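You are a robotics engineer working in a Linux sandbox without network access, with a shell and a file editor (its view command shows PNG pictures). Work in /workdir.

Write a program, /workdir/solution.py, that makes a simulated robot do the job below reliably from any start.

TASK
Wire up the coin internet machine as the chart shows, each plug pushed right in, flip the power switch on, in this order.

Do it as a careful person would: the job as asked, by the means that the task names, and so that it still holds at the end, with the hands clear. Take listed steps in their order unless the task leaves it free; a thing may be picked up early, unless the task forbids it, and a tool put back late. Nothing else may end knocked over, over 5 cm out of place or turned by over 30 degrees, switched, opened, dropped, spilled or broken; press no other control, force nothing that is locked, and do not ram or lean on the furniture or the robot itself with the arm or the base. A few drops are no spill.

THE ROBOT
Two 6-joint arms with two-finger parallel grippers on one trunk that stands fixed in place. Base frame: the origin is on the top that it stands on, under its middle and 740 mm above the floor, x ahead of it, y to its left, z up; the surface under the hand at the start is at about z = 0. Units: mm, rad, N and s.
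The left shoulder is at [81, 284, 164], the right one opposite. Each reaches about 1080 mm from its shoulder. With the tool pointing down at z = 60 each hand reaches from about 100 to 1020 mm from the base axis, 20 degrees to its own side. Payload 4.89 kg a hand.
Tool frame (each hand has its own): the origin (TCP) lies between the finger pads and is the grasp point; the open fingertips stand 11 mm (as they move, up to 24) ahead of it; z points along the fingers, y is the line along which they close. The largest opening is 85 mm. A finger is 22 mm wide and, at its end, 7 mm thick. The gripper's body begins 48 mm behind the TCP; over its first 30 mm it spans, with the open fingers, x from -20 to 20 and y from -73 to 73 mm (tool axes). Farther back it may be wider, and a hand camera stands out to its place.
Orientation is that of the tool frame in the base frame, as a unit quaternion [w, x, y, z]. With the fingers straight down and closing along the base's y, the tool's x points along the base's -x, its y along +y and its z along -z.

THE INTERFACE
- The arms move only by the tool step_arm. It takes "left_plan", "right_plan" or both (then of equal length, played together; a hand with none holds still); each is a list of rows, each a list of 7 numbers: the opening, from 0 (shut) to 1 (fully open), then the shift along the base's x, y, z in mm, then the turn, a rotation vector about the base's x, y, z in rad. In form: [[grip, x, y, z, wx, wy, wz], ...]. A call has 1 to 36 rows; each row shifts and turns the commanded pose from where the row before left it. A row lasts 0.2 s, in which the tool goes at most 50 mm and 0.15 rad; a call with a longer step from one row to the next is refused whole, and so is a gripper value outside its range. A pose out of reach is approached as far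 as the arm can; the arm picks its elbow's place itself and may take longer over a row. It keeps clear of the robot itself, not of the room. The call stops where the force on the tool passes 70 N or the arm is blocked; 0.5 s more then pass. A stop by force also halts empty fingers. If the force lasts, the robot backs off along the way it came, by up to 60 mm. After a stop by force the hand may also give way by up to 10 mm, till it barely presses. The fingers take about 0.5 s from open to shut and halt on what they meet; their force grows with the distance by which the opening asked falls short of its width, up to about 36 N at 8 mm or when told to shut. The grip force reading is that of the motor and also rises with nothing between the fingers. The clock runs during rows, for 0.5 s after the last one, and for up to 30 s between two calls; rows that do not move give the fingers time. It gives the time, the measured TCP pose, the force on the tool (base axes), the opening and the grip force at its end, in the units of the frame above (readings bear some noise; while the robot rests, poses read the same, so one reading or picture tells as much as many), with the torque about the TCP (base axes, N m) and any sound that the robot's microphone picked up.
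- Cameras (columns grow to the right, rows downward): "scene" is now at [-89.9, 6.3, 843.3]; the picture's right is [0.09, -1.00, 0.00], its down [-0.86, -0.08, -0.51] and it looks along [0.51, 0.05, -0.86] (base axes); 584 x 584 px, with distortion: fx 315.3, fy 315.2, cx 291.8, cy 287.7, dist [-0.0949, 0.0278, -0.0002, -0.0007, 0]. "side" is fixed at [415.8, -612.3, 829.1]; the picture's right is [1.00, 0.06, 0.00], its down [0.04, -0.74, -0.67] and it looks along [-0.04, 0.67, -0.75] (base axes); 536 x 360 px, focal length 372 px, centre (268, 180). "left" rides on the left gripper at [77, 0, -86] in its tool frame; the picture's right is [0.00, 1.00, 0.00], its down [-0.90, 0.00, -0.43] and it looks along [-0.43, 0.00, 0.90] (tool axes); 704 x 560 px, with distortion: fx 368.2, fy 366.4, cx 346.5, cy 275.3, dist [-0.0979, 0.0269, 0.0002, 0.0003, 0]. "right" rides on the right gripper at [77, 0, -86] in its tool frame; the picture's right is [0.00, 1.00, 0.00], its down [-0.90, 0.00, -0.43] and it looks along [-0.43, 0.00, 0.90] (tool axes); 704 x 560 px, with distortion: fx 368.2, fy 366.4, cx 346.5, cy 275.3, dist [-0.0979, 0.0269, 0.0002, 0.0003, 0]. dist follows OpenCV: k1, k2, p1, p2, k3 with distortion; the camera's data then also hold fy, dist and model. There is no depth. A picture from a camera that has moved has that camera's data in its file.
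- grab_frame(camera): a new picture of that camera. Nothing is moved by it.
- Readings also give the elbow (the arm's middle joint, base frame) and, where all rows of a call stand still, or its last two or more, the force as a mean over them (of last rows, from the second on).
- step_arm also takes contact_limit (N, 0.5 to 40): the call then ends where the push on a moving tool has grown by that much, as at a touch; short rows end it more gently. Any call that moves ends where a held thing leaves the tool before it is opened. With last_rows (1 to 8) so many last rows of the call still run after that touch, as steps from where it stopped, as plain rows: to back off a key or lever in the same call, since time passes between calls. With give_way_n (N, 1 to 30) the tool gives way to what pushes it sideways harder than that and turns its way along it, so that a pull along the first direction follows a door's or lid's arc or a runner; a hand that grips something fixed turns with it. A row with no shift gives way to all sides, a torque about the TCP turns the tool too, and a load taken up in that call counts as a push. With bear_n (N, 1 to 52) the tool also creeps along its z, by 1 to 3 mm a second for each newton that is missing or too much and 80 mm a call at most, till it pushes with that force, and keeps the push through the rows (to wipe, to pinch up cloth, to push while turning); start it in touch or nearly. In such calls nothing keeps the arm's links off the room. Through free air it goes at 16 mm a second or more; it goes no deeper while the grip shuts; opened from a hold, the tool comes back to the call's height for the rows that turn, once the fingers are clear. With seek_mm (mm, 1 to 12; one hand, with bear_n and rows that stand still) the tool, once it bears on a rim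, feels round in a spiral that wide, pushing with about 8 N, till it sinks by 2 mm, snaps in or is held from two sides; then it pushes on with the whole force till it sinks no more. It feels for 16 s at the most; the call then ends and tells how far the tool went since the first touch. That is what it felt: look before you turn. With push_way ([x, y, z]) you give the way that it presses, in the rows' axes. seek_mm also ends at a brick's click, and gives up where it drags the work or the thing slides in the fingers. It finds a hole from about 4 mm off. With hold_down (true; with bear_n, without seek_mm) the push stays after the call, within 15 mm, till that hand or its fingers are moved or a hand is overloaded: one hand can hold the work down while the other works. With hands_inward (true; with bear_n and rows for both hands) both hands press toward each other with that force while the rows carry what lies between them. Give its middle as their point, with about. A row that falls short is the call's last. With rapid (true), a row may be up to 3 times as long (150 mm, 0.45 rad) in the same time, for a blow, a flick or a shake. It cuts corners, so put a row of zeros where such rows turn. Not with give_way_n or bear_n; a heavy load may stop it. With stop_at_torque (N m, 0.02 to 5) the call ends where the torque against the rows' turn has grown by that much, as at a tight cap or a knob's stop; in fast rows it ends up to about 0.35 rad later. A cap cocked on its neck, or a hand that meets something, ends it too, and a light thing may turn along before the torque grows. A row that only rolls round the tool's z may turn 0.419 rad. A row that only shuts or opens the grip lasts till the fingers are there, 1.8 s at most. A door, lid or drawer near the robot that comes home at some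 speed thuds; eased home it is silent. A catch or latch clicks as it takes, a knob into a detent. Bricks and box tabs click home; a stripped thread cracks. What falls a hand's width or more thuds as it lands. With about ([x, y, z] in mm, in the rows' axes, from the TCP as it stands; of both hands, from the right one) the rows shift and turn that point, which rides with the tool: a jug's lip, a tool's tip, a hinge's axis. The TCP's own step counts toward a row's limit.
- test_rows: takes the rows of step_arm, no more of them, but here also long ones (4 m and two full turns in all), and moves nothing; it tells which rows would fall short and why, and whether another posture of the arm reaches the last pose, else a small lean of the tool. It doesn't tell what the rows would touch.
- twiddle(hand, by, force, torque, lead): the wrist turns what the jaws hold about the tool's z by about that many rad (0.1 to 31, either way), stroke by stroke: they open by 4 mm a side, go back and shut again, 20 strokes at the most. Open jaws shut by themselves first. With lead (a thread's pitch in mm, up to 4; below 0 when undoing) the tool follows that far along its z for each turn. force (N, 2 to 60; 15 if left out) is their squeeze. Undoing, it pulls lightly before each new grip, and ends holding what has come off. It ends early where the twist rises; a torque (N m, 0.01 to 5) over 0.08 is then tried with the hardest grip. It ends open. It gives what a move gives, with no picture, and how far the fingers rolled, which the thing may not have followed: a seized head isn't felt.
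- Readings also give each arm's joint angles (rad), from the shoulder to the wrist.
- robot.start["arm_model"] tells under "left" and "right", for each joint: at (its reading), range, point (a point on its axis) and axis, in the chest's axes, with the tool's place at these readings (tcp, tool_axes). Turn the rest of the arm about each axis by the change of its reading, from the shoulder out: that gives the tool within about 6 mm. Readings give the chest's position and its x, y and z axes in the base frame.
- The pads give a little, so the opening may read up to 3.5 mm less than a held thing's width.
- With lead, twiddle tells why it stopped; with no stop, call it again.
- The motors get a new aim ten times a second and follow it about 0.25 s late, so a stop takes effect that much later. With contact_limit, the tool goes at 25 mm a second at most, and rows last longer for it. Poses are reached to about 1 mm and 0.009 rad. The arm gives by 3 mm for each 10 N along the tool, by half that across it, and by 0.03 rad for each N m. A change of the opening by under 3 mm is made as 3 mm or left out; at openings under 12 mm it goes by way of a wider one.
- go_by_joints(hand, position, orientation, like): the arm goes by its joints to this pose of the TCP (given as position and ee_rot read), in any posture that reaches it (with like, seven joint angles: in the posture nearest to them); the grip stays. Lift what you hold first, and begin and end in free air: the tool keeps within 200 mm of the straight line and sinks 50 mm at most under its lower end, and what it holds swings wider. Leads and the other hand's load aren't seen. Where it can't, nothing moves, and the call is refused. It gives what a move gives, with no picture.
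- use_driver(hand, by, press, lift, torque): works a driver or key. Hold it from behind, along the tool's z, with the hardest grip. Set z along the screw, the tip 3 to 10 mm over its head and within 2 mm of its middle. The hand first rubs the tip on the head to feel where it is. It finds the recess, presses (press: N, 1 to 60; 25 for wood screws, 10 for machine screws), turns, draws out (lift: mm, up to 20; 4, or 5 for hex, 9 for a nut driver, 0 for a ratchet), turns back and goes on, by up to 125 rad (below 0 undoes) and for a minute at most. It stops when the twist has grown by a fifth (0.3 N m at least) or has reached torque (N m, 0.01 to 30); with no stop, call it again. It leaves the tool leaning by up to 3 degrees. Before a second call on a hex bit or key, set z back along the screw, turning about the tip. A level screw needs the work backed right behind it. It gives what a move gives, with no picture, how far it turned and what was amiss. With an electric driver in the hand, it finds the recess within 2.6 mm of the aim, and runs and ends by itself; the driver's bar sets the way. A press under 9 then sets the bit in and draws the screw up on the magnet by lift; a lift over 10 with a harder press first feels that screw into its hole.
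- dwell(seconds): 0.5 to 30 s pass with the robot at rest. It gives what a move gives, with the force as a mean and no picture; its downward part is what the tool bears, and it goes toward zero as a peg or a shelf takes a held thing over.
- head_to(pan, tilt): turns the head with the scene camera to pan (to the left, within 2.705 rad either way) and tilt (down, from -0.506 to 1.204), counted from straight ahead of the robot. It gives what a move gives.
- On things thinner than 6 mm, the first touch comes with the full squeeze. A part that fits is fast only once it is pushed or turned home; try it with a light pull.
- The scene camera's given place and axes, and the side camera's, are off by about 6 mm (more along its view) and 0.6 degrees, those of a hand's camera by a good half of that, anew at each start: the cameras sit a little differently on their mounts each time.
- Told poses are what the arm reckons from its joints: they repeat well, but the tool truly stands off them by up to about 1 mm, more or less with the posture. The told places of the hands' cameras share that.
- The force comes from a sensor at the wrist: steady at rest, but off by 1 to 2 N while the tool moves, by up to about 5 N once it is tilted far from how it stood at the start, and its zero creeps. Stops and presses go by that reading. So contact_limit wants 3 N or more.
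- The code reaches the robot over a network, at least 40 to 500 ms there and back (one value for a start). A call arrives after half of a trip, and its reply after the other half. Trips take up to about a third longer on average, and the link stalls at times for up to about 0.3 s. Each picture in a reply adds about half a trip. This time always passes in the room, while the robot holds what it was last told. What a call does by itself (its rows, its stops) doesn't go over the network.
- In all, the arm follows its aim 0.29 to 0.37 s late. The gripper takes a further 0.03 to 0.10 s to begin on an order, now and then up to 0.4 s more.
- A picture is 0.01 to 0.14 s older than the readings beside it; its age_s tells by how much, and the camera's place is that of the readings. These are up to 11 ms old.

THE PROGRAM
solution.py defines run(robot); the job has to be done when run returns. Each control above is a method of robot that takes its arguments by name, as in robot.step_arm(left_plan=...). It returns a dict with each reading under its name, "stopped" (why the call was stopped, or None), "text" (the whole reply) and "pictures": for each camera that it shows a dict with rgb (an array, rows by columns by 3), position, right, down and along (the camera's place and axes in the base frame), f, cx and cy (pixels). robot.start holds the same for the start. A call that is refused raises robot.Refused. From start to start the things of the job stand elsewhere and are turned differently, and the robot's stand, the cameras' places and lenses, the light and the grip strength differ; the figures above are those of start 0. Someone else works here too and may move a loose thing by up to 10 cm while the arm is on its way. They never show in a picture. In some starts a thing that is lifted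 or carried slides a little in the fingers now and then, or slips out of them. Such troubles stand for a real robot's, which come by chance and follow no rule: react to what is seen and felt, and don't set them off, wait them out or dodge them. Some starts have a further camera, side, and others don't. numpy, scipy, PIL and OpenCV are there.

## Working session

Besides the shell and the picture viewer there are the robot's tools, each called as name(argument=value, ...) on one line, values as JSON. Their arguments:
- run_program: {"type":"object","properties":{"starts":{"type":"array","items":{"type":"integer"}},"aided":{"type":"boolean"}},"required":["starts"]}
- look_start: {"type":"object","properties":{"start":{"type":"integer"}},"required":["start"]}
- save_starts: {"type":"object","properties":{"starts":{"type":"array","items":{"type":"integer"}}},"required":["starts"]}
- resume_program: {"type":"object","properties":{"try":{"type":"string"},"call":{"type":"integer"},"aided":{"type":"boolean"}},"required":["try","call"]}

Start 0 reads:
time_s: 0.0
left_position: [519.0, 355.3, 394.7]
left_ee_rot: [0.0, 0.0, 1.0, 0.0]
left_contact_force: [0.0, 0.0, 0.0]
left_torque: [0.0, 0.0, 0.0]
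left_gripper_width: 85.2
left_grip_force: 0.2
left_joint angles: [-0.154, -0.106, 0.0, 1.55, 1.443, 1.571, -0.154]
left_elbow: [15.9, 406.1, 587.1]
right_position: [554.6, -84.4, 375.2]
right_ee_rot: [0.0, 0.0, 1.0, 0.0]
right_contact_force: [0.0, 0.0, 0.0]
right_torque: [0.0, 0.0, 0.0]
right_gripper_width: 85.2
right_grip_force: 0.1
right_joint angles: [0.37, 0.218, 0.0, 1.255, 1.473, 1.571, 0.37]
right_elbow: [143.1, -380.1, 579.1]
chest position: [-0.2, 0.1, 164.0]
chest axes: [[1.0, 0.0, 0.0], [0.0, 1.0, 0.0], [0.0, 0.0, 1.0]]
head pan, tilt: [0.089, 1.035]
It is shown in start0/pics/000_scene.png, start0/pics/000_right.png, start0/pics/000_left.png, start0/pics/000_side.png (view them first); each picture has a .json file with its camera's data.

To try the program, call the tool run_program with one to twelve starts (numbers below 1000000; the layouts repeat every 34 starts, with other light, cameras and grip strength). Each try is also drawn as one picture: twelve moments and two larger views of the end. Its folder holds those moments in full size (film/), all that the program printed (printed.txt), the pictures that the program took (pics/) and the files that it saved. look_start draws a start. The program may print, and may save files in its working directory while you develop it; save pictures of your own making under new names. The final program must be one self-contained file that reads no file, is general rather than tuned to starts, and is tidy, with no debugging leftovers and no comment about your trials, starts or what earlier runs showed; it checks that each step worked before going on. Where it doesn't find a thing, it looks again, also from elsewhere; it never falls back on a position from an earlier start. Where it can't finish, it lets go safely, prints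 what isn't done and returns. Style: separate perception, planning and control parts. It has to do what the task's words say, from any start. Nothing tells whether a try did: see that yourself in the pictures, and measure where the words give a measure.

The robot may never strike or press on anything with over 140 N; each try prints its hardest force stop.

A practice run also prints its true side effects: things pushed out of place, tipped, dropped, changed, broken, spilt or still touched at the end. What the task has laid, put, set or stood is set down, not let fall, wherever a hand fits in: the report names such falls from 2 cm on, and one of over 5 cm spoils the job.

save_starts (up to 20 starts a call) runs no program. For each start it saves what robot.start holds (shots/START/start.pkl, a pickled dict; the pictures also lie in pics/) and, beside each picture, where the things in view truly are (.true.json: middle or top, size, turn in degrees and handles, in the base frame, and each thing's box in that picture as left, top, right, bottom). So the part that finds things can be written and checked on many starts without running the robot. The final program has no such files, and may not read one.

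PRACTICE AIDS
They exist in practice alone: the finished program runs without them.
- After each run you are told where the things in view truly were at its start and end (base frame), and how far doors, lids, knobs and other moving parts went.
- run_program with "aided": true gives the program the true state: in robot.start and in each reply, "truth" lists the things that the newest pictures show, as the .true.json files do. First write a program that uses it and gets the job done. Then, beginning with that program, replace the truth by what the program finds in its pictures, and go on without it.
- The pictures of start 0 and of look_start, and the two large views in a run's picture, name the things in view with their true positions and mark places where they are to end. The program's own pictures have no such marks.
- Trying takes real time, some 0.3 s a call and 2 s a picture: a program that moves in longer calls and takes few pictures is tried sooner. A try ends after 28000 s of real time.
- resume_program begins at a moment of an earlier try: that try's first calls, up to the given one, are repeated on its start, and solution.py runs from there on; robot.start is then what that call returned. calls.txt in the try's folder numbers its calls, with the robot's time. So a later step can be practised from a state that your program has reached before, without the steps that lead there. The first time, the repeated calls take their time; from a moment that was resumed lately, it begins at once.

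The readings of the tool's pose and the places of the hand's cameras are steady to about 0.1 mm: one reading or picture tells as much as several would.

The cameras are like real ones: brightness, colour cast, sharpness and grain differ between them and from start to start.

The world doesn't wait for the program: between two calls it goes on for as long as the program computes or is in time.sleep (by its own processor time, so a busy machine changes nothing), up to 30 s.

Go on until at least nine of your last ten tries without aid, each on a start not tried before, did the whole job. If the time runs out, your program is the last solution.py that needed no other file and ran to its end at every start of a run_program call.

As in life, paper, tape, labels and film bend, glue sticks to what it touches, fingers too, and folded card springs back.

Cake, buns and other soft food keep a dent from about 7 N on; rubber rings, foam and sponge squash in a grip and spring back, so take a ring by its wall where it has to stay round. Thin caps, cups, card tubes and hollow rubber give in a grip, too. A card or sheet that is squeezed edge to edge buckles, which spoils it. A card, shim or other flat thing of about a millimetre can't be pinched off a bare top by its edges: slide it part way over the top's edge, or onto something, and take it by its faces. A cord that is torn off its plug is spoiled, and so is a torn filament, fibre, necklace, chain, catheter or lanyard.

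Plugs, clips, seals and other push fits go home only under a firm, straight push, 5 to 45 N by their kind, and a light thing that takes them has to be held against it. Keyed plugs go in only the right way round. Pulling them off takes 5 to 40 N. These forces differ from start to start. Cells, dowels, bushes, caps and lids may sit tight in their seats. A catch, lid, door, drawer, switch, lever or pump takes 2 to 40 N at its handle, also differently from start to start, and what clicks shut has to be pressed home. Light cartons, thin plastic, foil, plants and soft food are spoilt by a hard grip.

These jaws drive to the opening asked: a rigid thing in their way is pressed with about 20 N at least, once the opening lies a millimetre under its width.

```bash
cd /workdir; ls -laR . | head -50; cat start0/pics/*.json; nproc; free -g; python3 -V; pip list 2>/dev/null
```

```text
.:
total 16
drwxr-xr-x  4 agent agent 4096 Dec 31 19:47 .
drwxr-xr-x 22 root  root  4096 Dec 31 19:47 ..
drwxr-xr-x  2 agent agent 4096 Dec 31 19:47 pics
drwxr-xr-x  3 agent agent 4096 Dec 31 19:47 start0

./pics:
total 8
drwxr-xr-x 2 agent agent 4096 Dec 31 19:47 .
drwxr-xr-x 4 agent agent 4096 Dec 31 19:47 ..

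./start0:
total 12
drwxr-xr-x 3 agent agent 4096 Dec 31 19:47 .
drwxr-xr-x 4 agent agent 4096 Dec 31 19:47 ..
drwxr-xr-x 2 agent agent 4096 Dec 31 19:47 pics

./start0/pics:
total 1736
drwxr-xr-x 2 agent agent   4096 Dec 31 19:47 .
drwxr-xr-x 3 agent agent   4096 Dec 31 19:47 ..
-rw-r--r-- 1 agent agent    269 Jan  1  1970 000_left.json
-rw-r--r-- 1 agent agent 431452 Jan  1  1970 000_left.png
-rw-r--r-- 1 agent agent    270 Jan  1  1970 000_right.json
-rw-r--r-- 1 agent agent 486805 Jan  1  1970 000_right.png
-rw-r--r-- 1 agent agent    272 Jan  1  1970 000_scene.json
-rw-r--r-- 1 agent agent 544649 Jan  1  1970 000_scene.png
-rw-r--r-- 1 agent agent    195 Jan  1  1970 000_side.json
-rw-r--r-- 1 agent agent 284185 Jan  1  1970 000_side.png
{"position": [441.2, 355.3, 481.0], "right": [-0.0013, 1.0, 0.0004], "down": [0.9023, 0.001, 0.4311], "along": [0.4311, 0.0009, -0.9023], "f": 368.2, "cx": 346.5, "cy": 275.3, "fy": 366.4, "dist": [-0.0979, 0.0269, 0.0002, 0.0003, 0], "model": "radial", "age_s": 0.019}{"position": [477.2, -85.0, 461.2], "right": [-0.0019, 1.0, 0.0008], "down": [0.9022, 0.0013, 0.4312], "along": [0.4312, 0.0016, -0.9022], "f": 368.2, "cx": 346.5, "cy": 275.3, "fy": 366.4, "dist": [-0.0979, 0.0269, 0.0002, 0.0003, 0], "model": "radial", "age_s": 0.044}{"position": [-89.9, 6.3, 843.3], "right": [0.0891, -0.996, 0.0], "down": [-0.8567, -0.0766, -0.5101], "along": [0.5081, 0.0454, -0.8601], "f": 315.3, "cx": 291.8, "cy": 287.7, "fy": 315.2, "dist": [-0.0949, 0.0278, -0.0002, -0.0007, 0], "model": "radial", "age_s": 0.028}{"position": [415.8, -612.3, 829.1], "right": [0.9983, 0.0579, 0.0], "down": [0.0432, -0.7439, -0.6669], "along": [-0.0386, 0.6657, -0.7452], "f": 371.7, "cx": 268.0, "cy": 180.0, "age_s": 0.043}2
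               total        used        free      shared  buff/cache   available
Mem:               3           0           3           0           0           3
Swap:              0           0           0
Python 3.13.15
```

View /workdir/start0/pics/000_scene.png

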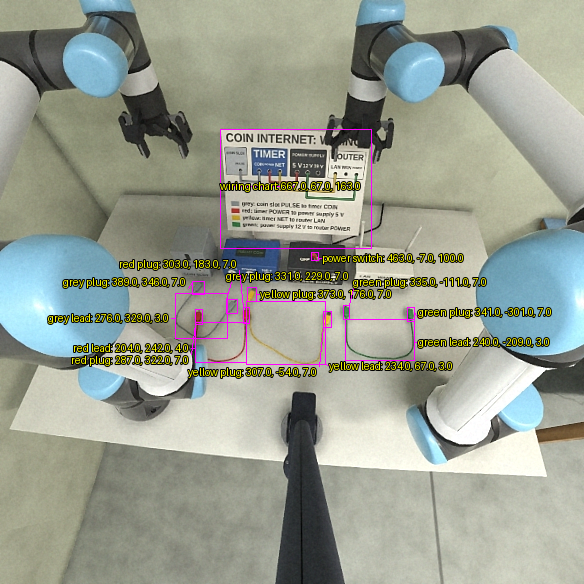

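View /workdir/start0/pics/000_right.png

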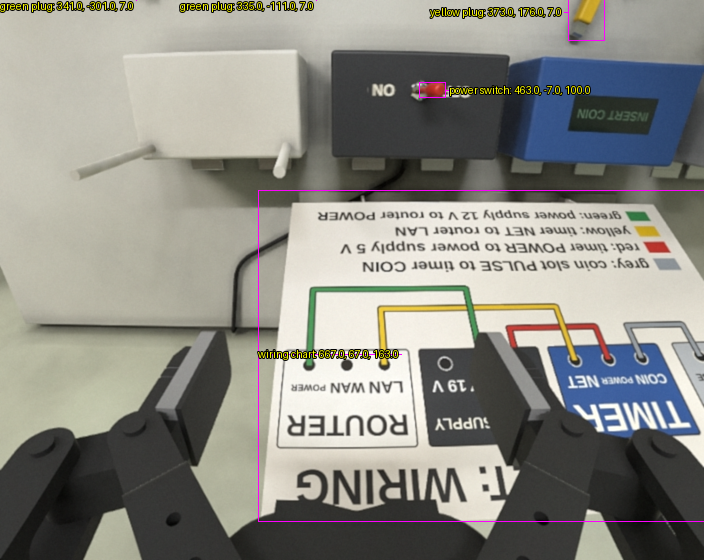

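View /workdir/start0/pics/000_left.png

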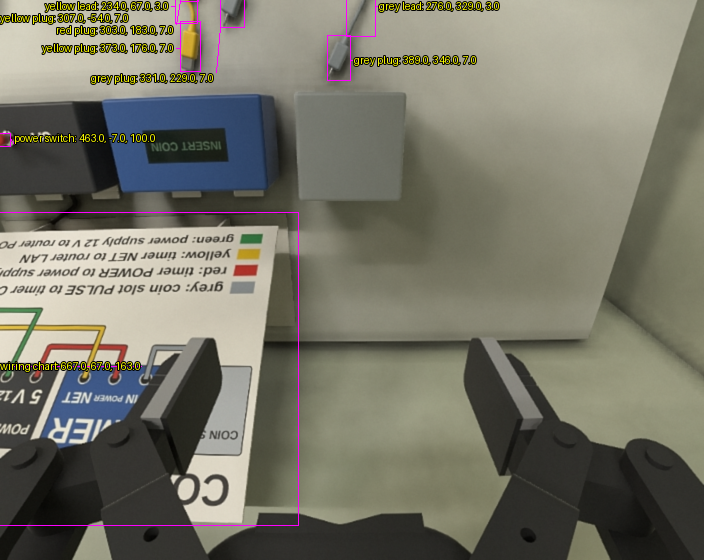

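View /workdir/start0/pics/000_side.png

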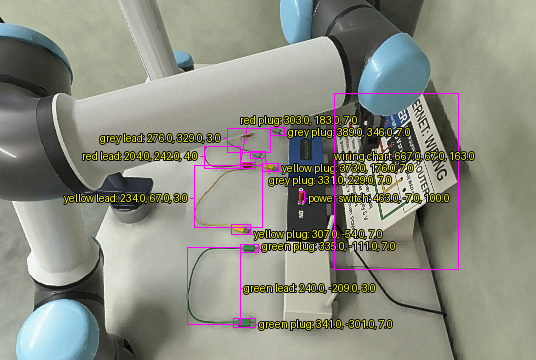

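save_starts(starts=[0,1,2,3,4,5,6,7,8,9,10,11,12,13,14,15,16,17,18,19])

```text
shots/0: start.pkl, pics/000_scene.true.json, pics/000_right.true.json, pics/000_left.true.json, pics/000_side.true.json
shots/1: start.pkl, pics/000_scene.true.json, pics/000_right.true.json, pics/000_left.true.json, pics/000_side.true.json
shots/2: start.pkl, pics/000_scene.true.json, pics/000_right.true.json, pics/000_left.true.json, pics/000_side.true.json
shots/3: start.pkl, pics/000_scene.true.json, pics/000_right.true.json, pics/000_left.true.json, pics/000_side.true.json
shots/4: start.pkl, pics/000_scene.true.json, pics/000_right.true.json, pics/000_left.true.json, pics/000_side.true.json
shots/5: start.pkl, pics/000_scene.true.json, pics/000_right.true.json, pics/000_left.true.json, pics/000_side.true.json
shots/6: start.pkl, pics/000_scene.true.json, pics/000_right.true.json, pics/000_left.true.json, pics/000_side.true.json
shots/7: start.pkl, pics/000_scene.true.json, pics/000_right.true.json, pics/000_left.true.json, pics/000_side.true.json
shots/8: start.pkl, pics/000_scene.true.json, pics/000_right.true.json, pics/000_left.true.json, pics/000_side.true.json
shots/9: start.pkl, pics/000_scene.true.json, pics/000_right.true.json, pics/000_left.true.json, pics/000_side.true.json
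shots/10: start.pkl, pics/000_scene.true.json, pics/000_right.true.json, pics/000_left.true.json, pics/000_side.true.json
shots/11: start.pkl, pics/000_scene.true.json, pics/000_right.true.json, pics/000_left.true.json, pics/000_side.true.json
shots/12: start.pkl, pics/000_scene.true.json, pics/000_right.true.json, pics/000_left.true.json, pics/000_side.true.json
shots/13: start.pkl, pics/000_scene.true.json, pics/000_right.true.json, pics/000_left.true.json, pics/000_side.true.json
shots/14: start.pkl, pics/000_scene.true.json, pics/000_right.true.json, pics/000_left.true.json, pics/000_side.true.json
shots/15: start.pkl, pics/000_scene.true.json, pics/000_right.true.json, pics/000_left.true.json, pics/000_side.true.json
shots/16: start.pkl, pics/000_scene.true.json, pics/000_right.true.json, pics/000_left.true.json, pics/000_side.true.json
shots/17: start.pkl, pics/000_scene.true.json, pics/000_right.true.json, pics/000_left.true.json, pics/000_side.true.json
shots/18: start.pkl, pics/000_scene.true.json, pics/000_right.true.json, pics/000_left.true.json, pics/000_side.true.json
shots/19: start.pkl, pics/000_scene.true.json, pics/000_right.true.json, pics/000_left.true.json, pics/000_side.true.json
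```

```bash
cd /workdir; ls shots shots/0 shots/0/pics; cat shots/0/pics/*scene.true.json; python3 -c "
import cv2, numpy, scipy, PIL; print(cv2.__version__, numpy.__version__, scipy.__version__, PIL.__version__)"; fc-list | head; find / -name "*.ttf" 2>/dev/null | head
```

```text
shots:
0
1
10
11
12
13
14
15
16
17
18
19
2
3
4
5
6
7
8
9

shots/0:
pics
start.pkl

shots/0/pics:
000_left.json
000_left.png
000_left.true.json
000_right.json
000_right.png
000_right.true.json
000_scene.json
000_scene.png
000_scene.true.json
000_side.json
000_side.png
000_side.true.json
{"time_s": 0.0, "things": [{"name": "grey lead", "centre": [276.0, 329.0, 3.0], "corners": [[367.0, 357.0, 7.0], [273.0, 388.0, 2.0], [226.0, 296.0, 2.0], [309.0, 240.0, 7.0]], "top_z": 7.0, "box": [175, 293, 227, 338]}, {"name": "grey plug", "centre": [389.0, 346.0, 7.0], "size": [16.0, 14.0, 52.0], "yaw": -116.0, "tilt": 90, "foot_top_z": [0.0, 14.0], "box": [192, 281, 204, 294]}, {"name": "grey plug", "centre": [331.0, 229.0, 7.0], "size": [16.0, 14.0, 52.0], "yaw": -116.0, "tilt": 90, "foot_top_z": [0.0, 14.0], "box": [226, 299, 237, 313]}, {"name": "red lead", "centre": [204.0, 242.0, 4.0], "corners": [[282.0, 180.0, 7.0], [265.0, 320.0, 8.0], [173.0, 293.0, 3.0], [185.0, 183.0, 2.0]], "top_z": 8.0, "box": [195, 322, 246, 362]}, {"name": "red plug", "centre": [287.0, 322.0, 7.0], "size": [16.0, 14.0, 48.0], "yaw": -83.0, "tilt": 89, "foot_top_z": [0.0, 15.0], "box": [195, 309, 202, 324]}, {"name": "red plug", "centre": [303.0, 183.0, 7.0], "size": [16.0, 14.0, 48.0], "yaw": -83.0, "tilt": 90, "foot_top_z": [0.0, 14.0], "box": [243, 307, 249, 323]}, {"name": "yellow lead", "centre": [234.0, 67.0, 3.0], "corners": [[351.0, 183.0, 7.0], [249.0, 157.0, 2.0], [180.0, -25.0, 2.0], [284.0, -48.0, 7.0]], "top_z":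 7.0, "box": [246, 301, 325, 364]}, {"name": "yellow plug", "centre": [373.0, 176.0, 7.0], "size": [16.0, 14.0, 51.0], "yaw": -106.0, "tilt": 90, "foot_top_z": [0.0, 14.0], "box": [247, 287, 256, 301]}, {"name": "yellow plug", "centre": [307.0, -54.0, 7.0], "size": [16.0, 14.0, 51.0], "yaw": -106.0, "tilt": 90, "foot_top_z": [0.0, 14.0], "box": [323, 311, 331, 327]}, {"name": "green lead", "centre": [240.0, -209.0, 3.0], "corners": [[319.0, -301.0, 7.0], [313.0, -111.0, 7.0], [224.0, -123.0, 2.0], [223.0, -289.0, 2.0]], "top_z": 7.0, "box": [345, 319, 414, 360]}, {"name": "green plug", "centre": [335.0, -111.0, 7.0], "size": [16.0, 14.0, 48.0], "yaw": -88.0, "tilt": 90, "foot_top_z": [0.0, 14.0], "box": [343, 305, 349, 319]}, {"name": "green plug", "centre": [341.0, -301.0, 7.0], "size": [16.0, 14.0, 48.0], "yaw": -88.0, "tilt": 90, "foot_top_z": [0.0, 14.0], "box": [407, 307, 414, 321]}, {"name": "power switch", "centre": [463.0, -7.0, 100.0], "handles": [[463.0, -5.0, 104.0]], "moves": "turns", "axis": [1.0, 0.0, 0.0], "pivot": [463.0, -15.0, 82.0], "now": -25.0, "shut_open": [-25.0, 25.0], "box": [311, 252, 318, 260]}, {"name": "wiring chart", "centre": [667.0, 67.0, 163.0], "size": [420.0, 183.0, 325.0], "yaw": -89.0, "tilt": 0, "foot_top_z": [0.0, 325.0], "box": [220, 129, 371, 248]}]}4.12.0 2.3.5 1.16.1 12.3.0
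```

save_starts(starts=[20,21,22,23,24,25,26,27,28,29,30,31,32,33])

```text
shots/20: start.pkl, pics/000_scene.true.json, pics/000_right.true.json, pics/000_left.true.json, pics/000_side.true.json
shots/21: start.pkl, pics/000_scene.true.json, pics/000_right.true.json, pics/000_left.true.json, pics/000_side.true.json
shots/22: start.pkl, pics/000_scene.true.json, pics/000_right.true.json, pics/000_left.true.json, pics/000_side.true.json
shots/23: start.pkl, pics/000_scene.true.json, pics/000_right.true.json, pics/000_left.true.json, pics/000_side.true.json
shots/24: start.pkl, pics/000_scene.true.json, pics/000_right.true.json, pics/000_left.true.json, pics/000_side.true.json
shots/25: start.pkl, pics/000_scene.true.json, pics/000_right.true.json, pics/000_left.true.json, pics/000_side.true.json
shots/26: start.pkl, pics/000_scene.true.json, pics/000_right.true.json, pics/000_left.true.json, pics/000_side.true.json
shots/27: start.pkl, pics/000_scene.true.json, pics/000_right.true.json, pics/000_left.true.json, pics/000_side.true.json
shots/28: start.pkl, pics/000_scene.true.json, pics/000_right.true.json, pics/000_left.true.json, pics/000_side.true.json
shots/29: start.pkl, pics/000_scene.true.json, pics/000_right.true.json, pics/000_left.true.json, pics/000_side.true.json
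shots/30: start.pkl, pics/000_scene.true.json, pics/000_right.true.json, pics/000_left.true.json, pics/000_side.true.json
shots/31: start.pkl, pics/000_scene.true.json, pics/000_right.true.json, pics/000_left.true.json, pics/000_side.true.json
shots/32: start.pkl, pics/000_scene.true.json, pics/000_right.true.json, pics/000_left.true.json, pics/000_side.true.json
shots/33: start.pkl, pics/000_scene.true.json, pics/000_right.true.json, pics/000_left.true.json, pics/000_side.true.json
```

```bash
cd /workdir; mkdir -p tmp; cat > tools_m.py <<'E'
import cv2, numpy as np
def montage(ims, cols, out, labels=None):
    h=max(i.shape[0] for i in ims); w=max(i.shape[1] for i in ims)
    rows=(len(ims)+cols-1)//cols
    M=np.zeros((rows*h,cols*w,3),np.uint8)
    for k,i in enumerate(ims):
        r,c=divmod(k,cols); M[r*h:r*h+i.shape[0],c*w:c*w+i.shape[1]]=i
        if labels: cv2.putText(M,str(labels[k]),(c*w+4,r*h+18),0,0.6,(255,0,255),2)
    cv2.imwrite(out,M)
E
python3 -c "
from tools_m import *
ims=[cv2.imread(f'shots/{s}/pics/000_scene.png') for s in range(20)]
print([i.shape for i in ims])
montage(ims[:9],3,'tmp/a.png',list(range(9)))
montage(ims[9:18],3,'tmp/b.png',list(range(9,18)))
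import pickle
d=pickle.load(open('shots/1/start.pkl','rb'))
for k,v in d.items():
    if k!='pictures': print(k,v)
for k,v in d['pictures'].items(): print(k,{a:b for a,b in v.items() if a!='rgb'})
"
```

```text
[(584, 584, 3), (584, 584, 3), (584, 584, 3), (584, 584, 3), (584, 584, 3), (584, 584, 3), (584, 584, 3), (584, 584, 3), (584, 584, 3), (584, 584, 3), (584, 584, 3), (584, 584, 3), (584, 584, 3), (584, 584, 3), (584, 584, 3), (584, 584, 3), (584, 584, 3), (584, 584, 3), (584, 584, 3), (584, 584, 3)]
stopped None
text time_s: 0.0
left_position: [455.3, 134.9, 432.2]
left_ee_rot: [0.0, 0.0, 1.0, 0.0]
left_contact_force: [0.0, 0.0, 0.0]
left_torque: [0.0, 0.0, 0.0]
left_gripper_width: 85.2
left_grip_force: 0.1
left_joint angles: [0.346, -0.033, 0.0, 1.384, 1.351, 1.571, 0.346]
left_elbow: [44.3, 417.8, 589.0]
right_position: [522.2, -205.1, 387.2]
right_ee_rot: [0.0, 0.0, 1.0, 0.0]
right_contact_force: [0.0, 0.0, 0.0]
right_torque: [0.0, 0.0, 0.0]
right_gripper_width: 85.2
right_grip_force: 0.0
right_joint angles: [0.169, 0.005, 0.0, 1.464, 1.468, 1.571, 0.169]
right_elbow: [60.9, -412.9, 588.8]
chest position: [0.1, -0.1, 163.9]
chest axes: [[1.0, -0.0002, 0.0], [0.0002, 1.0, 0.0], [0.0, 0.0, 1.0]]
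head pan, tilt: [-0.058, 1.059]
time_s 0.0
left_position [455.3, 134.9, 432.2]
left_ee_rot [0.0, 0.0, 1.0, 0.0]
left_contact_force [0.0, 0.0, 0.0]
left_torque [0.0, 0.0, 0.0]
left_gripper_width 85.2
left_grip_force 0.1
left_joint angles [0.346, -0.033, 0.0, 1.384, 1.351, 1.571, 0.346]
left_elbow [44.3, 417.8, 589.0]
right_position [522.2, -205.1, 387.2]
right_ee_rot [0.0, 0.0, 1.0, 0.0]
right_contact_force [0.0, 0.0, 0.0]
right_torque [0.0, 0.0, 0.0]
right_gripper_width 85.2
right_grip_force 0.0
right_joint angles [0.169, 0.005, 0.0, 1.464, 1.468, 1.571, 0.169]
right_elbow [60.9, -412.9, 588.8]
chest position [0.1, -0.1, 163.9]
chest axes [[1.0, -0.0002, 0.0], [0.0002, 1.0, 0.0], [0.0, 0.0, 1.0]]
head pan, tilt [-0.058, 1.059]
arm_model {'left': {'at': [0.34627, -0.03368, 0.0, 1.38474, 1.35158, 1.57062, 0.34592], 'range': [[-2.96706, 2.96706], [-1.65806, 1.95477], [0.0, 0.0], [0.03491, 2.86234], [-1.15192, 4.76475], [-2.96706, 2.96706], [-3.05433, 3.05433]], 'point': [[60.0, 420.0, 0.0], [13.2, 290.2, 0.0], [13.2, 290.2, 0.0], [44.2, 418.3, 424.8], [404.0, 288.5, 510.3], [360.9, 169.0, 510.3], [455.1, 135.0, 410.3]], 'axis': [[0.0, 0.0, -1.0], [0.3393, 0.9407, 0.0], [0.0, 0.0, 0.0], [0.3393, 0.9407, 0.0], [-0.3393, -0.9407, 0.0], [0.9407, -0.3393, 0.0005], [-0.0004, 0.0003, 1.0]], 'slides': [False, False, False, False, False, False, False], 'tcp': [455.1, 135.0, 268.3], 'tool_axes': [[-1.0, 0.0003, -0.0004], [0.0003, 1.0, -0.0003], [0.0004, -0.0003, -1.0]]}, 'right': {'at': [0.16947, 0.00471, 0.0, 1.46363, 1.468, 1.57062, 0.16965], 'range': [[-2.96706, 2.96706], [-1.65806, 1.95477], [0.0, 0.0], [0.03491, 2.86234], [-1.15192, 4.76475], [-2.96706, 2.96706], [-3.05433, 3.05433]], 'point': [[60.0, -420.0, 0.0], [36.7, -284.0, 0.0], [36.7, -284.0, 0.0], [60.8, -412.8, 425.0],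 [445.1, -347.0, 465.2], [423.7, -221.8, 465.2], [522.3, -205.0, 365.1]], 'axis': [[0.0, 0.0, 1.0], [-0.1686, 0.9857, 0.0], [0.0, 0.0, 0.0], [-0.1686, 0.9857, 0.0], [0.1686, -0.9857, 0.0], [-0.9857, -0.1686, 0.0003], [-0.0003, 0.0, -1.0]], 'slides': [False, False, False, False, False, False, False], 'tcp': [522.2, -205.0, 223.1], 'tool_axes': [[-1.0, 0.0002, 0.0003], [0.0002, 1.0, 0.0], [-0.0003, 0.0, -1.0]]}}
scene {'position': array([-91.4,  -4. , 841.6]), 'right': array([-0.0583, -0.9983,  0.    ]), 'down': array([-0.8708,  0.0508, -0.4891]), 'along': array([ 0.4882, -0.0285, -0.8722]), 'f': 274.6, 'cx': 291.8, 'cy': 287.7, 'fy': 274.6, 'dist': array([-0.0949,  0.0278, -0.0002, -0.0007,  0.    ]), 'model': 'radial', 'age_s': 0.098}
right {'position': array([ 445.4, -204.1,  473. ]), 'right': array([-8.e-04,  1.e+00, -1.e-04]), 'down': array([9.024e-01, 8.000e-04, 4.309e-01]), 'along': array([ 4.309e-01,  3.000e-04, -9.024e-01]), 'f': 368.2, 'cx': 346.5, 'cy': 275.3, 'fy': 366.4, 'dist': array([-0.0979,  0.0269,  0.0002,  0.0003,  0.    ]), 'model': 'radial', 'age_s': 0.098}
left {'position': array([378.7, 136. , 518.3]), 'right': array([-8.e-04,  1.e+00, -3.e-04]), 'down': array([9.021e-01, 9.000e-04, 4.316e-01]), 'along': array([ 0.4316,  0.    , -0.9021]), 'f': 368.2, 'cx': 346.5, 'cy': 275.3, 'fy': 366.4, 'dist': array([-0.0979,  0.0269,  0.0002,  0.0003,  0.    ]), 'model': 'radial', 'age_s': 0.093}
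side {'position': array([  59.2, -771.4,  778.3]), 'right': array([ 0.941 , -0.3385,  0.    ]), 'down': array([-0.2431, -0.6759, -0.6958]), 'along': array([ 0.2355,  0.6547, -0.7183]), 'f': 409.4, 'cx': 268.0, 'cy': 180.0, 'age_s': 0.104}
```

View /workdir/tmp/a.png

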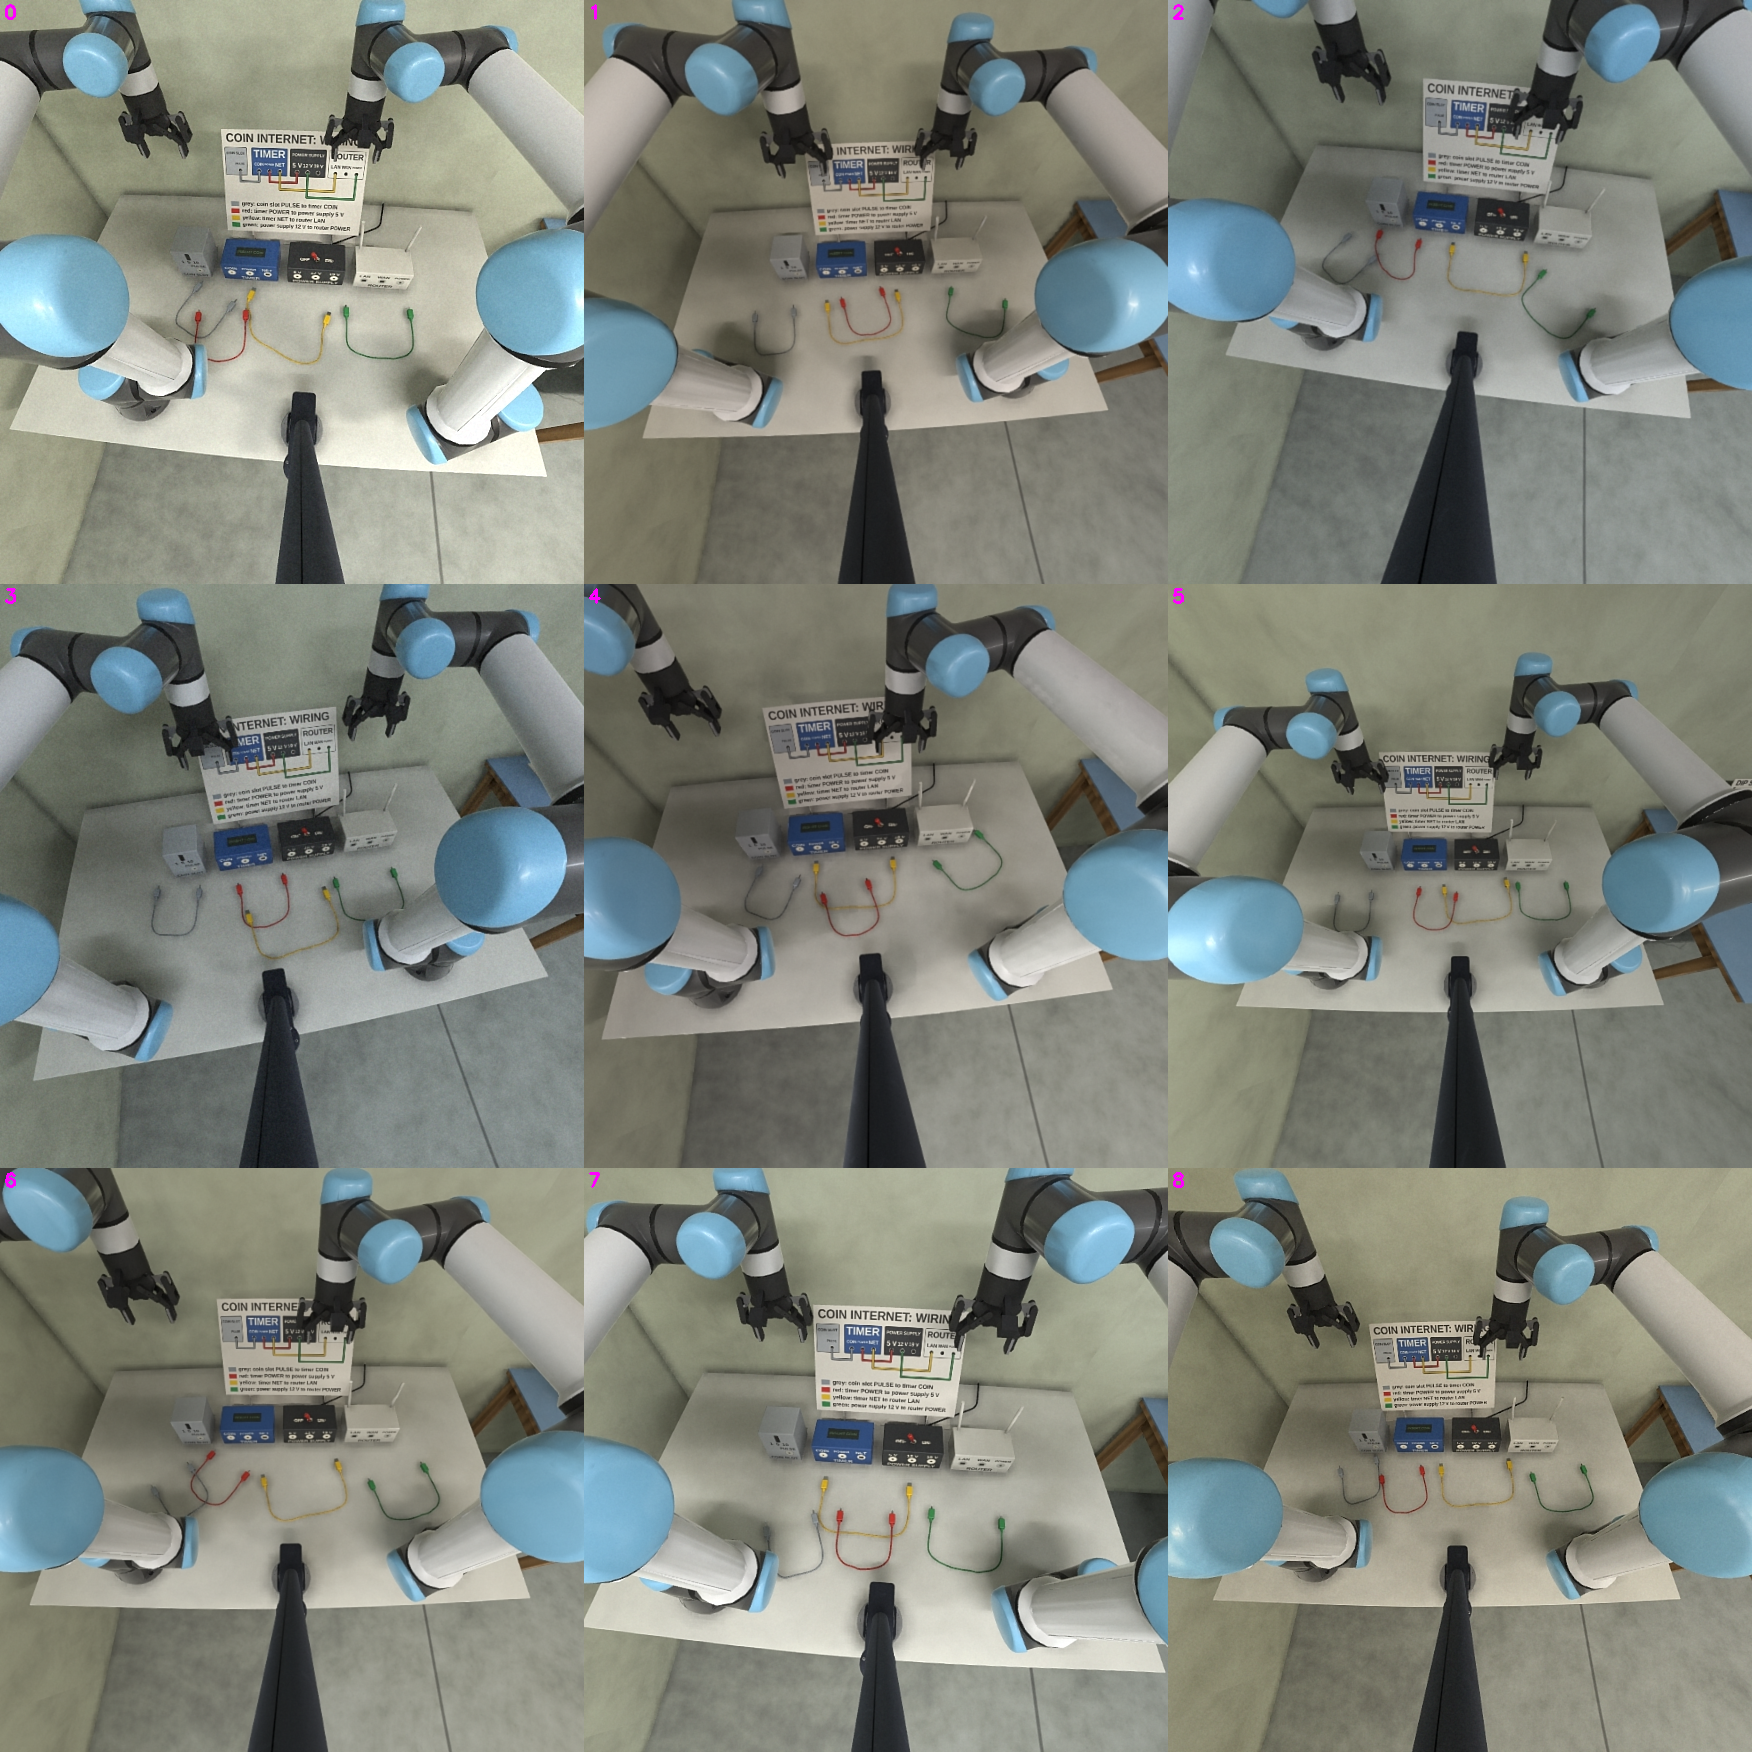

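```bash
cd /workdir; cat > cam.py <<'E'
import cv2, numpy as np, json, pickle
def proj(c,P):
    P=np.asarray(P,float); d=P-np.asarray(c['position'])
    x=d@np.asarray(c['right']); y=d@np.asarray(c['down']); z=d@np.asarray(c['along'])
    x=x/z;y=y/z
    k=c.get('dist',[0]*5); r2=x*x+y*y
    g=1+k[0]*r2+k[1]*r2*r2+k[4]*r2**3
    xd=x*g+2*k[2]*x*y+k[3]*(r2+2*x*x); yd=y*g+k[2]*(r2+2*y*y)+2*k[3]*x*y
    return np.stack([c['f']*xd+c['cx'],c.get('fy',c['f'])*yd+c['cy']],-1)
def warp(c,img,O,U,V,nu,nv):
    u,v=np.meshgrid(np.arange(nu),np.arange(nv))
    P=np.asarray(O,float)+u[...,None]*np.asarray(U,float)+v[...,None]*np.asarray(V,float)
    p=proj(c,P).astype(np.float32)
    return cv2.remap(img,p[...,0],p[...,1],cv2.INTER_CUBIC)
E
python3 -c "
from tools_m import *
from cam import *
ims=[]
for s in range(34):
    c=json.load(open(f'shots/{s}/pics/000_scene.json')); im=cv2.imread(f'shots/{s}/pics/000_scene.png')
    ims.append(warp(c,im,[650,520,0],[0,-1.8,0],[-1.8,0,0],578,330))
montage(ims[:18],3,'tmp/a.png',list(range(18)))
montage(ims[18:],3,'tmp/b.png',list(range(18,34)))
ims=[]
for s in range(34):
    c=json.load(open(f'shots/{s}/pics/000_scene.json')); im=cv2.imread(f'shots/{s}/pics/000_scene.png')
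    T=json.load(open(f'shots/{s}/pics/000_scene.true.json'))['things']
    for t in T:
        if t['name']=='wiring chart':
            b=t['box']; ims.append(cv2.resize(im[b[1]:b[3],b[0]:b[2]],(320,260),interpolation=cv2.INTER_CUBIC))
    print(s,[(t['name'],t['centre'],t.get('yaw'),t.get('axis')) for t in T if t['name'] in('wiring chart','power switch')], set(t['name'] for t in T)-{'wiring chart','power switch'}-{a+' '+b for a in ['red','green','grey','yellow'] for b in ['plug','lead']})
montage(ims,6,'tmp/c.png',list(range(34)))
"
```

```text
0 [('power switch', [463.0, -7.0, 100.0], None, [1.0, 0.0, 0.0]), ('wiring chart', [667.0, 67.0, 163.0], -89.0, None)] set()
1 [('power switch', [463.0, -107.0, 100.0], None, [1.0, 0.0, 0.0]), ('wiring chart', [667.0, -30.0, 163.0], -90.0, None)] set()
2 [('power switch', [463.0, -57.0, 100.0], None, [1.0, 0.0, 0.0]), ('wiring chart', [676.0, 4.0, 163.0], -90.0, None)] set()
3 [('power switch', [463.0, -157.0, 100.0], None, [1.0, 0.0, 0.0]), ('wiring chart', [665.0, -88.0, 163.0], -89.0, None)] set()
4 [('power switch', [463.0, -57.0, 100.0], None, [1.0, 0.0, 0.0]), ('wiring chart', [671.0, 32.0, 163.0], -88.0, None)] set()
5 [('power switch', [463.0, -57.0, 100.0], None, [1.0, 0.0, 0.0]), ('wiring chart', [665.0, 80.0, 163.0], -91.0, None)] set()
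6 [('power switch', [463.0, -57.0, 100.0], None, [1.0, 0.0, 0.0]), ('wiring chart', [674.0, 4.0, 163.0], -92.0, None)] set()
7 [('power switch', [463.0, -57.0, 100.0], None, [1.0, 0.0, 0.0]), ('wiring chart', [667.0, 20.0, 163.0], -90.0, None)] set()
8 [('power switch', [463.0, -57.0, 100.0], None, [1.0, 0.0, 0.0]), ('wiring chart', [669.0, 76.0, 163.0], -88.0, None)] set()
9 [('power switch', [413.0, -107.0, 100.0], None, [1.0, 0.0, 0.0]), ('wiring chart', [617.0, -30.0, 163.0], -90.0, None)] set()
10 [('power switch', [463.0, -57.0, 100.0], None, [1.0, 0.0, 0.0]), ('wiring chart', [667.0, 20.0, 163.0], -90.0, None)] set()
11 [('power switch', [463.0, -57.0, 100.0], None, [1.0, 0.0, 0.0]), ('wiring chart', [665.0, 15.0, 163.0], -89.0, None)] set()
12 [('power switch', [463.0, -57.0, 100.0], None, [1.0, 0.0, 0.0]), ('wiring chart', [674.0, 27.0, 163.0], -88.0, None)] set()
13 [('power switch', [463.0, -57.0, 100.0], None, [1.0, 0.0, 0.0]), ('wiring chart', [669.0, 31.0, 163.0], -87.0, None)] set()
14 [('power switch', [463.0, -57.0, 100.0], None, [1.0, 0.0, 0.0]), ('wiring chart', [665.0, 78.0, 163.0], -90.0, None)] set()
15 [('power switch', [413.0, -57.0, 100.0], None, [1.0, 0.0, 0.0]), ('wiring chart', [624.0, 62.0, 163.0], -91.0, None)] set()
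16 [('power switch', [463.0, -57.0, 100.0], None, [1.0, 0.0, 0.0]), ('wiring chart', [671.0, 67.0, 163.0], -89.0, None)] set()
17 [('power switch', [463.0, -57.0, 100.0], None, [1.0, 0.0, 0.0]), ('wiring chart', [663.0, 21.0, 163.0], -89.0, None)] set()
18 [('power switch', [463.0, -57.0, 100.0], None, [1.0, 0.0, 0.0]), ('wiring chart', [667.0, 20.0, 163.0], -90.0, None)] set()
19 [('power switch', [463.0, -57.0, 100.0], None, [1.0, 0.0, 0.0]), ('wiring chart', [678.0, 27.0, 163.0], -89.0, None)] set()
20 [('power switch', [463.0, -57.0, 100.0], None, [1.0, 0.0, 0.0]), ('wiring chart', [667.0, 20.0, 163.0], -90.0, None)] set()
21 [('power switch', [463.0, -57.0, 100.0], None, [1.0, 0.0, 0.0]), ('wiring chart', [665.0, 18.0, 163.0], -89.0, None)] set()
22 [('power switch', [463.0, -57.0, 100.0], None, [1.0, 0.0, 0.0]), ('wiring chart', [667.0, 20.0, 163.0], -90.0, None)] set()
23 [('power switch', [463.0, -57.0, 100.0], None, [1.0, 0.0, 0.0]), ('wiring chart', [665.0, 27.0, 163.0], -91.0, None)] set()
24 [('power switch', [463.0, -157.0, 100.0], None, [1.0, 0.0, 0.0]), ('wiring chart', [676.0, -27.0, 163.0], -91.0, None)] set()
25 [('power switch', [463.0, -57.0, 100.0], None, [1.0, 0.0, 0.0]), ('wiring chart', [672.0, 6.0, 163.0], -90.0, None)] set()
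26 [('power switch', [413.0, -57.0, 100.0], None, [1.0, 0.0, 0.0]), ('wiring chart', [623.0, 72.0, 163.0], -89.0, None)] set()
27 [('power switch', [463.0, -57.0, 100.0], None, [1.0, 0.0, 0.0]), ('wiring chart', [667.0, 20.0, 163.0], -90.0, None)] set()
28 [('power switch', [463.0, -57.0, 100.0], None, [1.0, 0.0, 0.0]), ('wiring chart', [660.0, 30.0, 163.0], -90.0, None)] set()
29 [('power switch', [463.0, -57.0, 100.0], None, [1.0, 0.0, 0.0]), ('wiring chart', [667.0, 20.0, 163.0], -90.0, None)] set()
30 [('power switch', [463.0, -57.0, 100.0], None, [1.0, 0.0, 0.0]), ('wiring chart', [669.0, 35.0, 163.0], -91.0, None)] set()
31 [('power switch', [463.0, -57.0, 100.0], None, [1.0, 0.0, 0.0]), ('wiring chart', [672.0, 7.0, 163.0], -89.0, None)] set()
32 [('power switch', [463.0, -57.0, 100.0], None, [1.0, 0.0, 0.0]), ('wiring chart', [667.0, 9.0, 163.0], -89.0, None)] set()
33 [('power switch', [413.0, -107.0, 100.0], None, [1.0, 0.0, 0.0]), ('wiring chart', [617.0, -37.0, 163.0], -89.0, None)] set()
```

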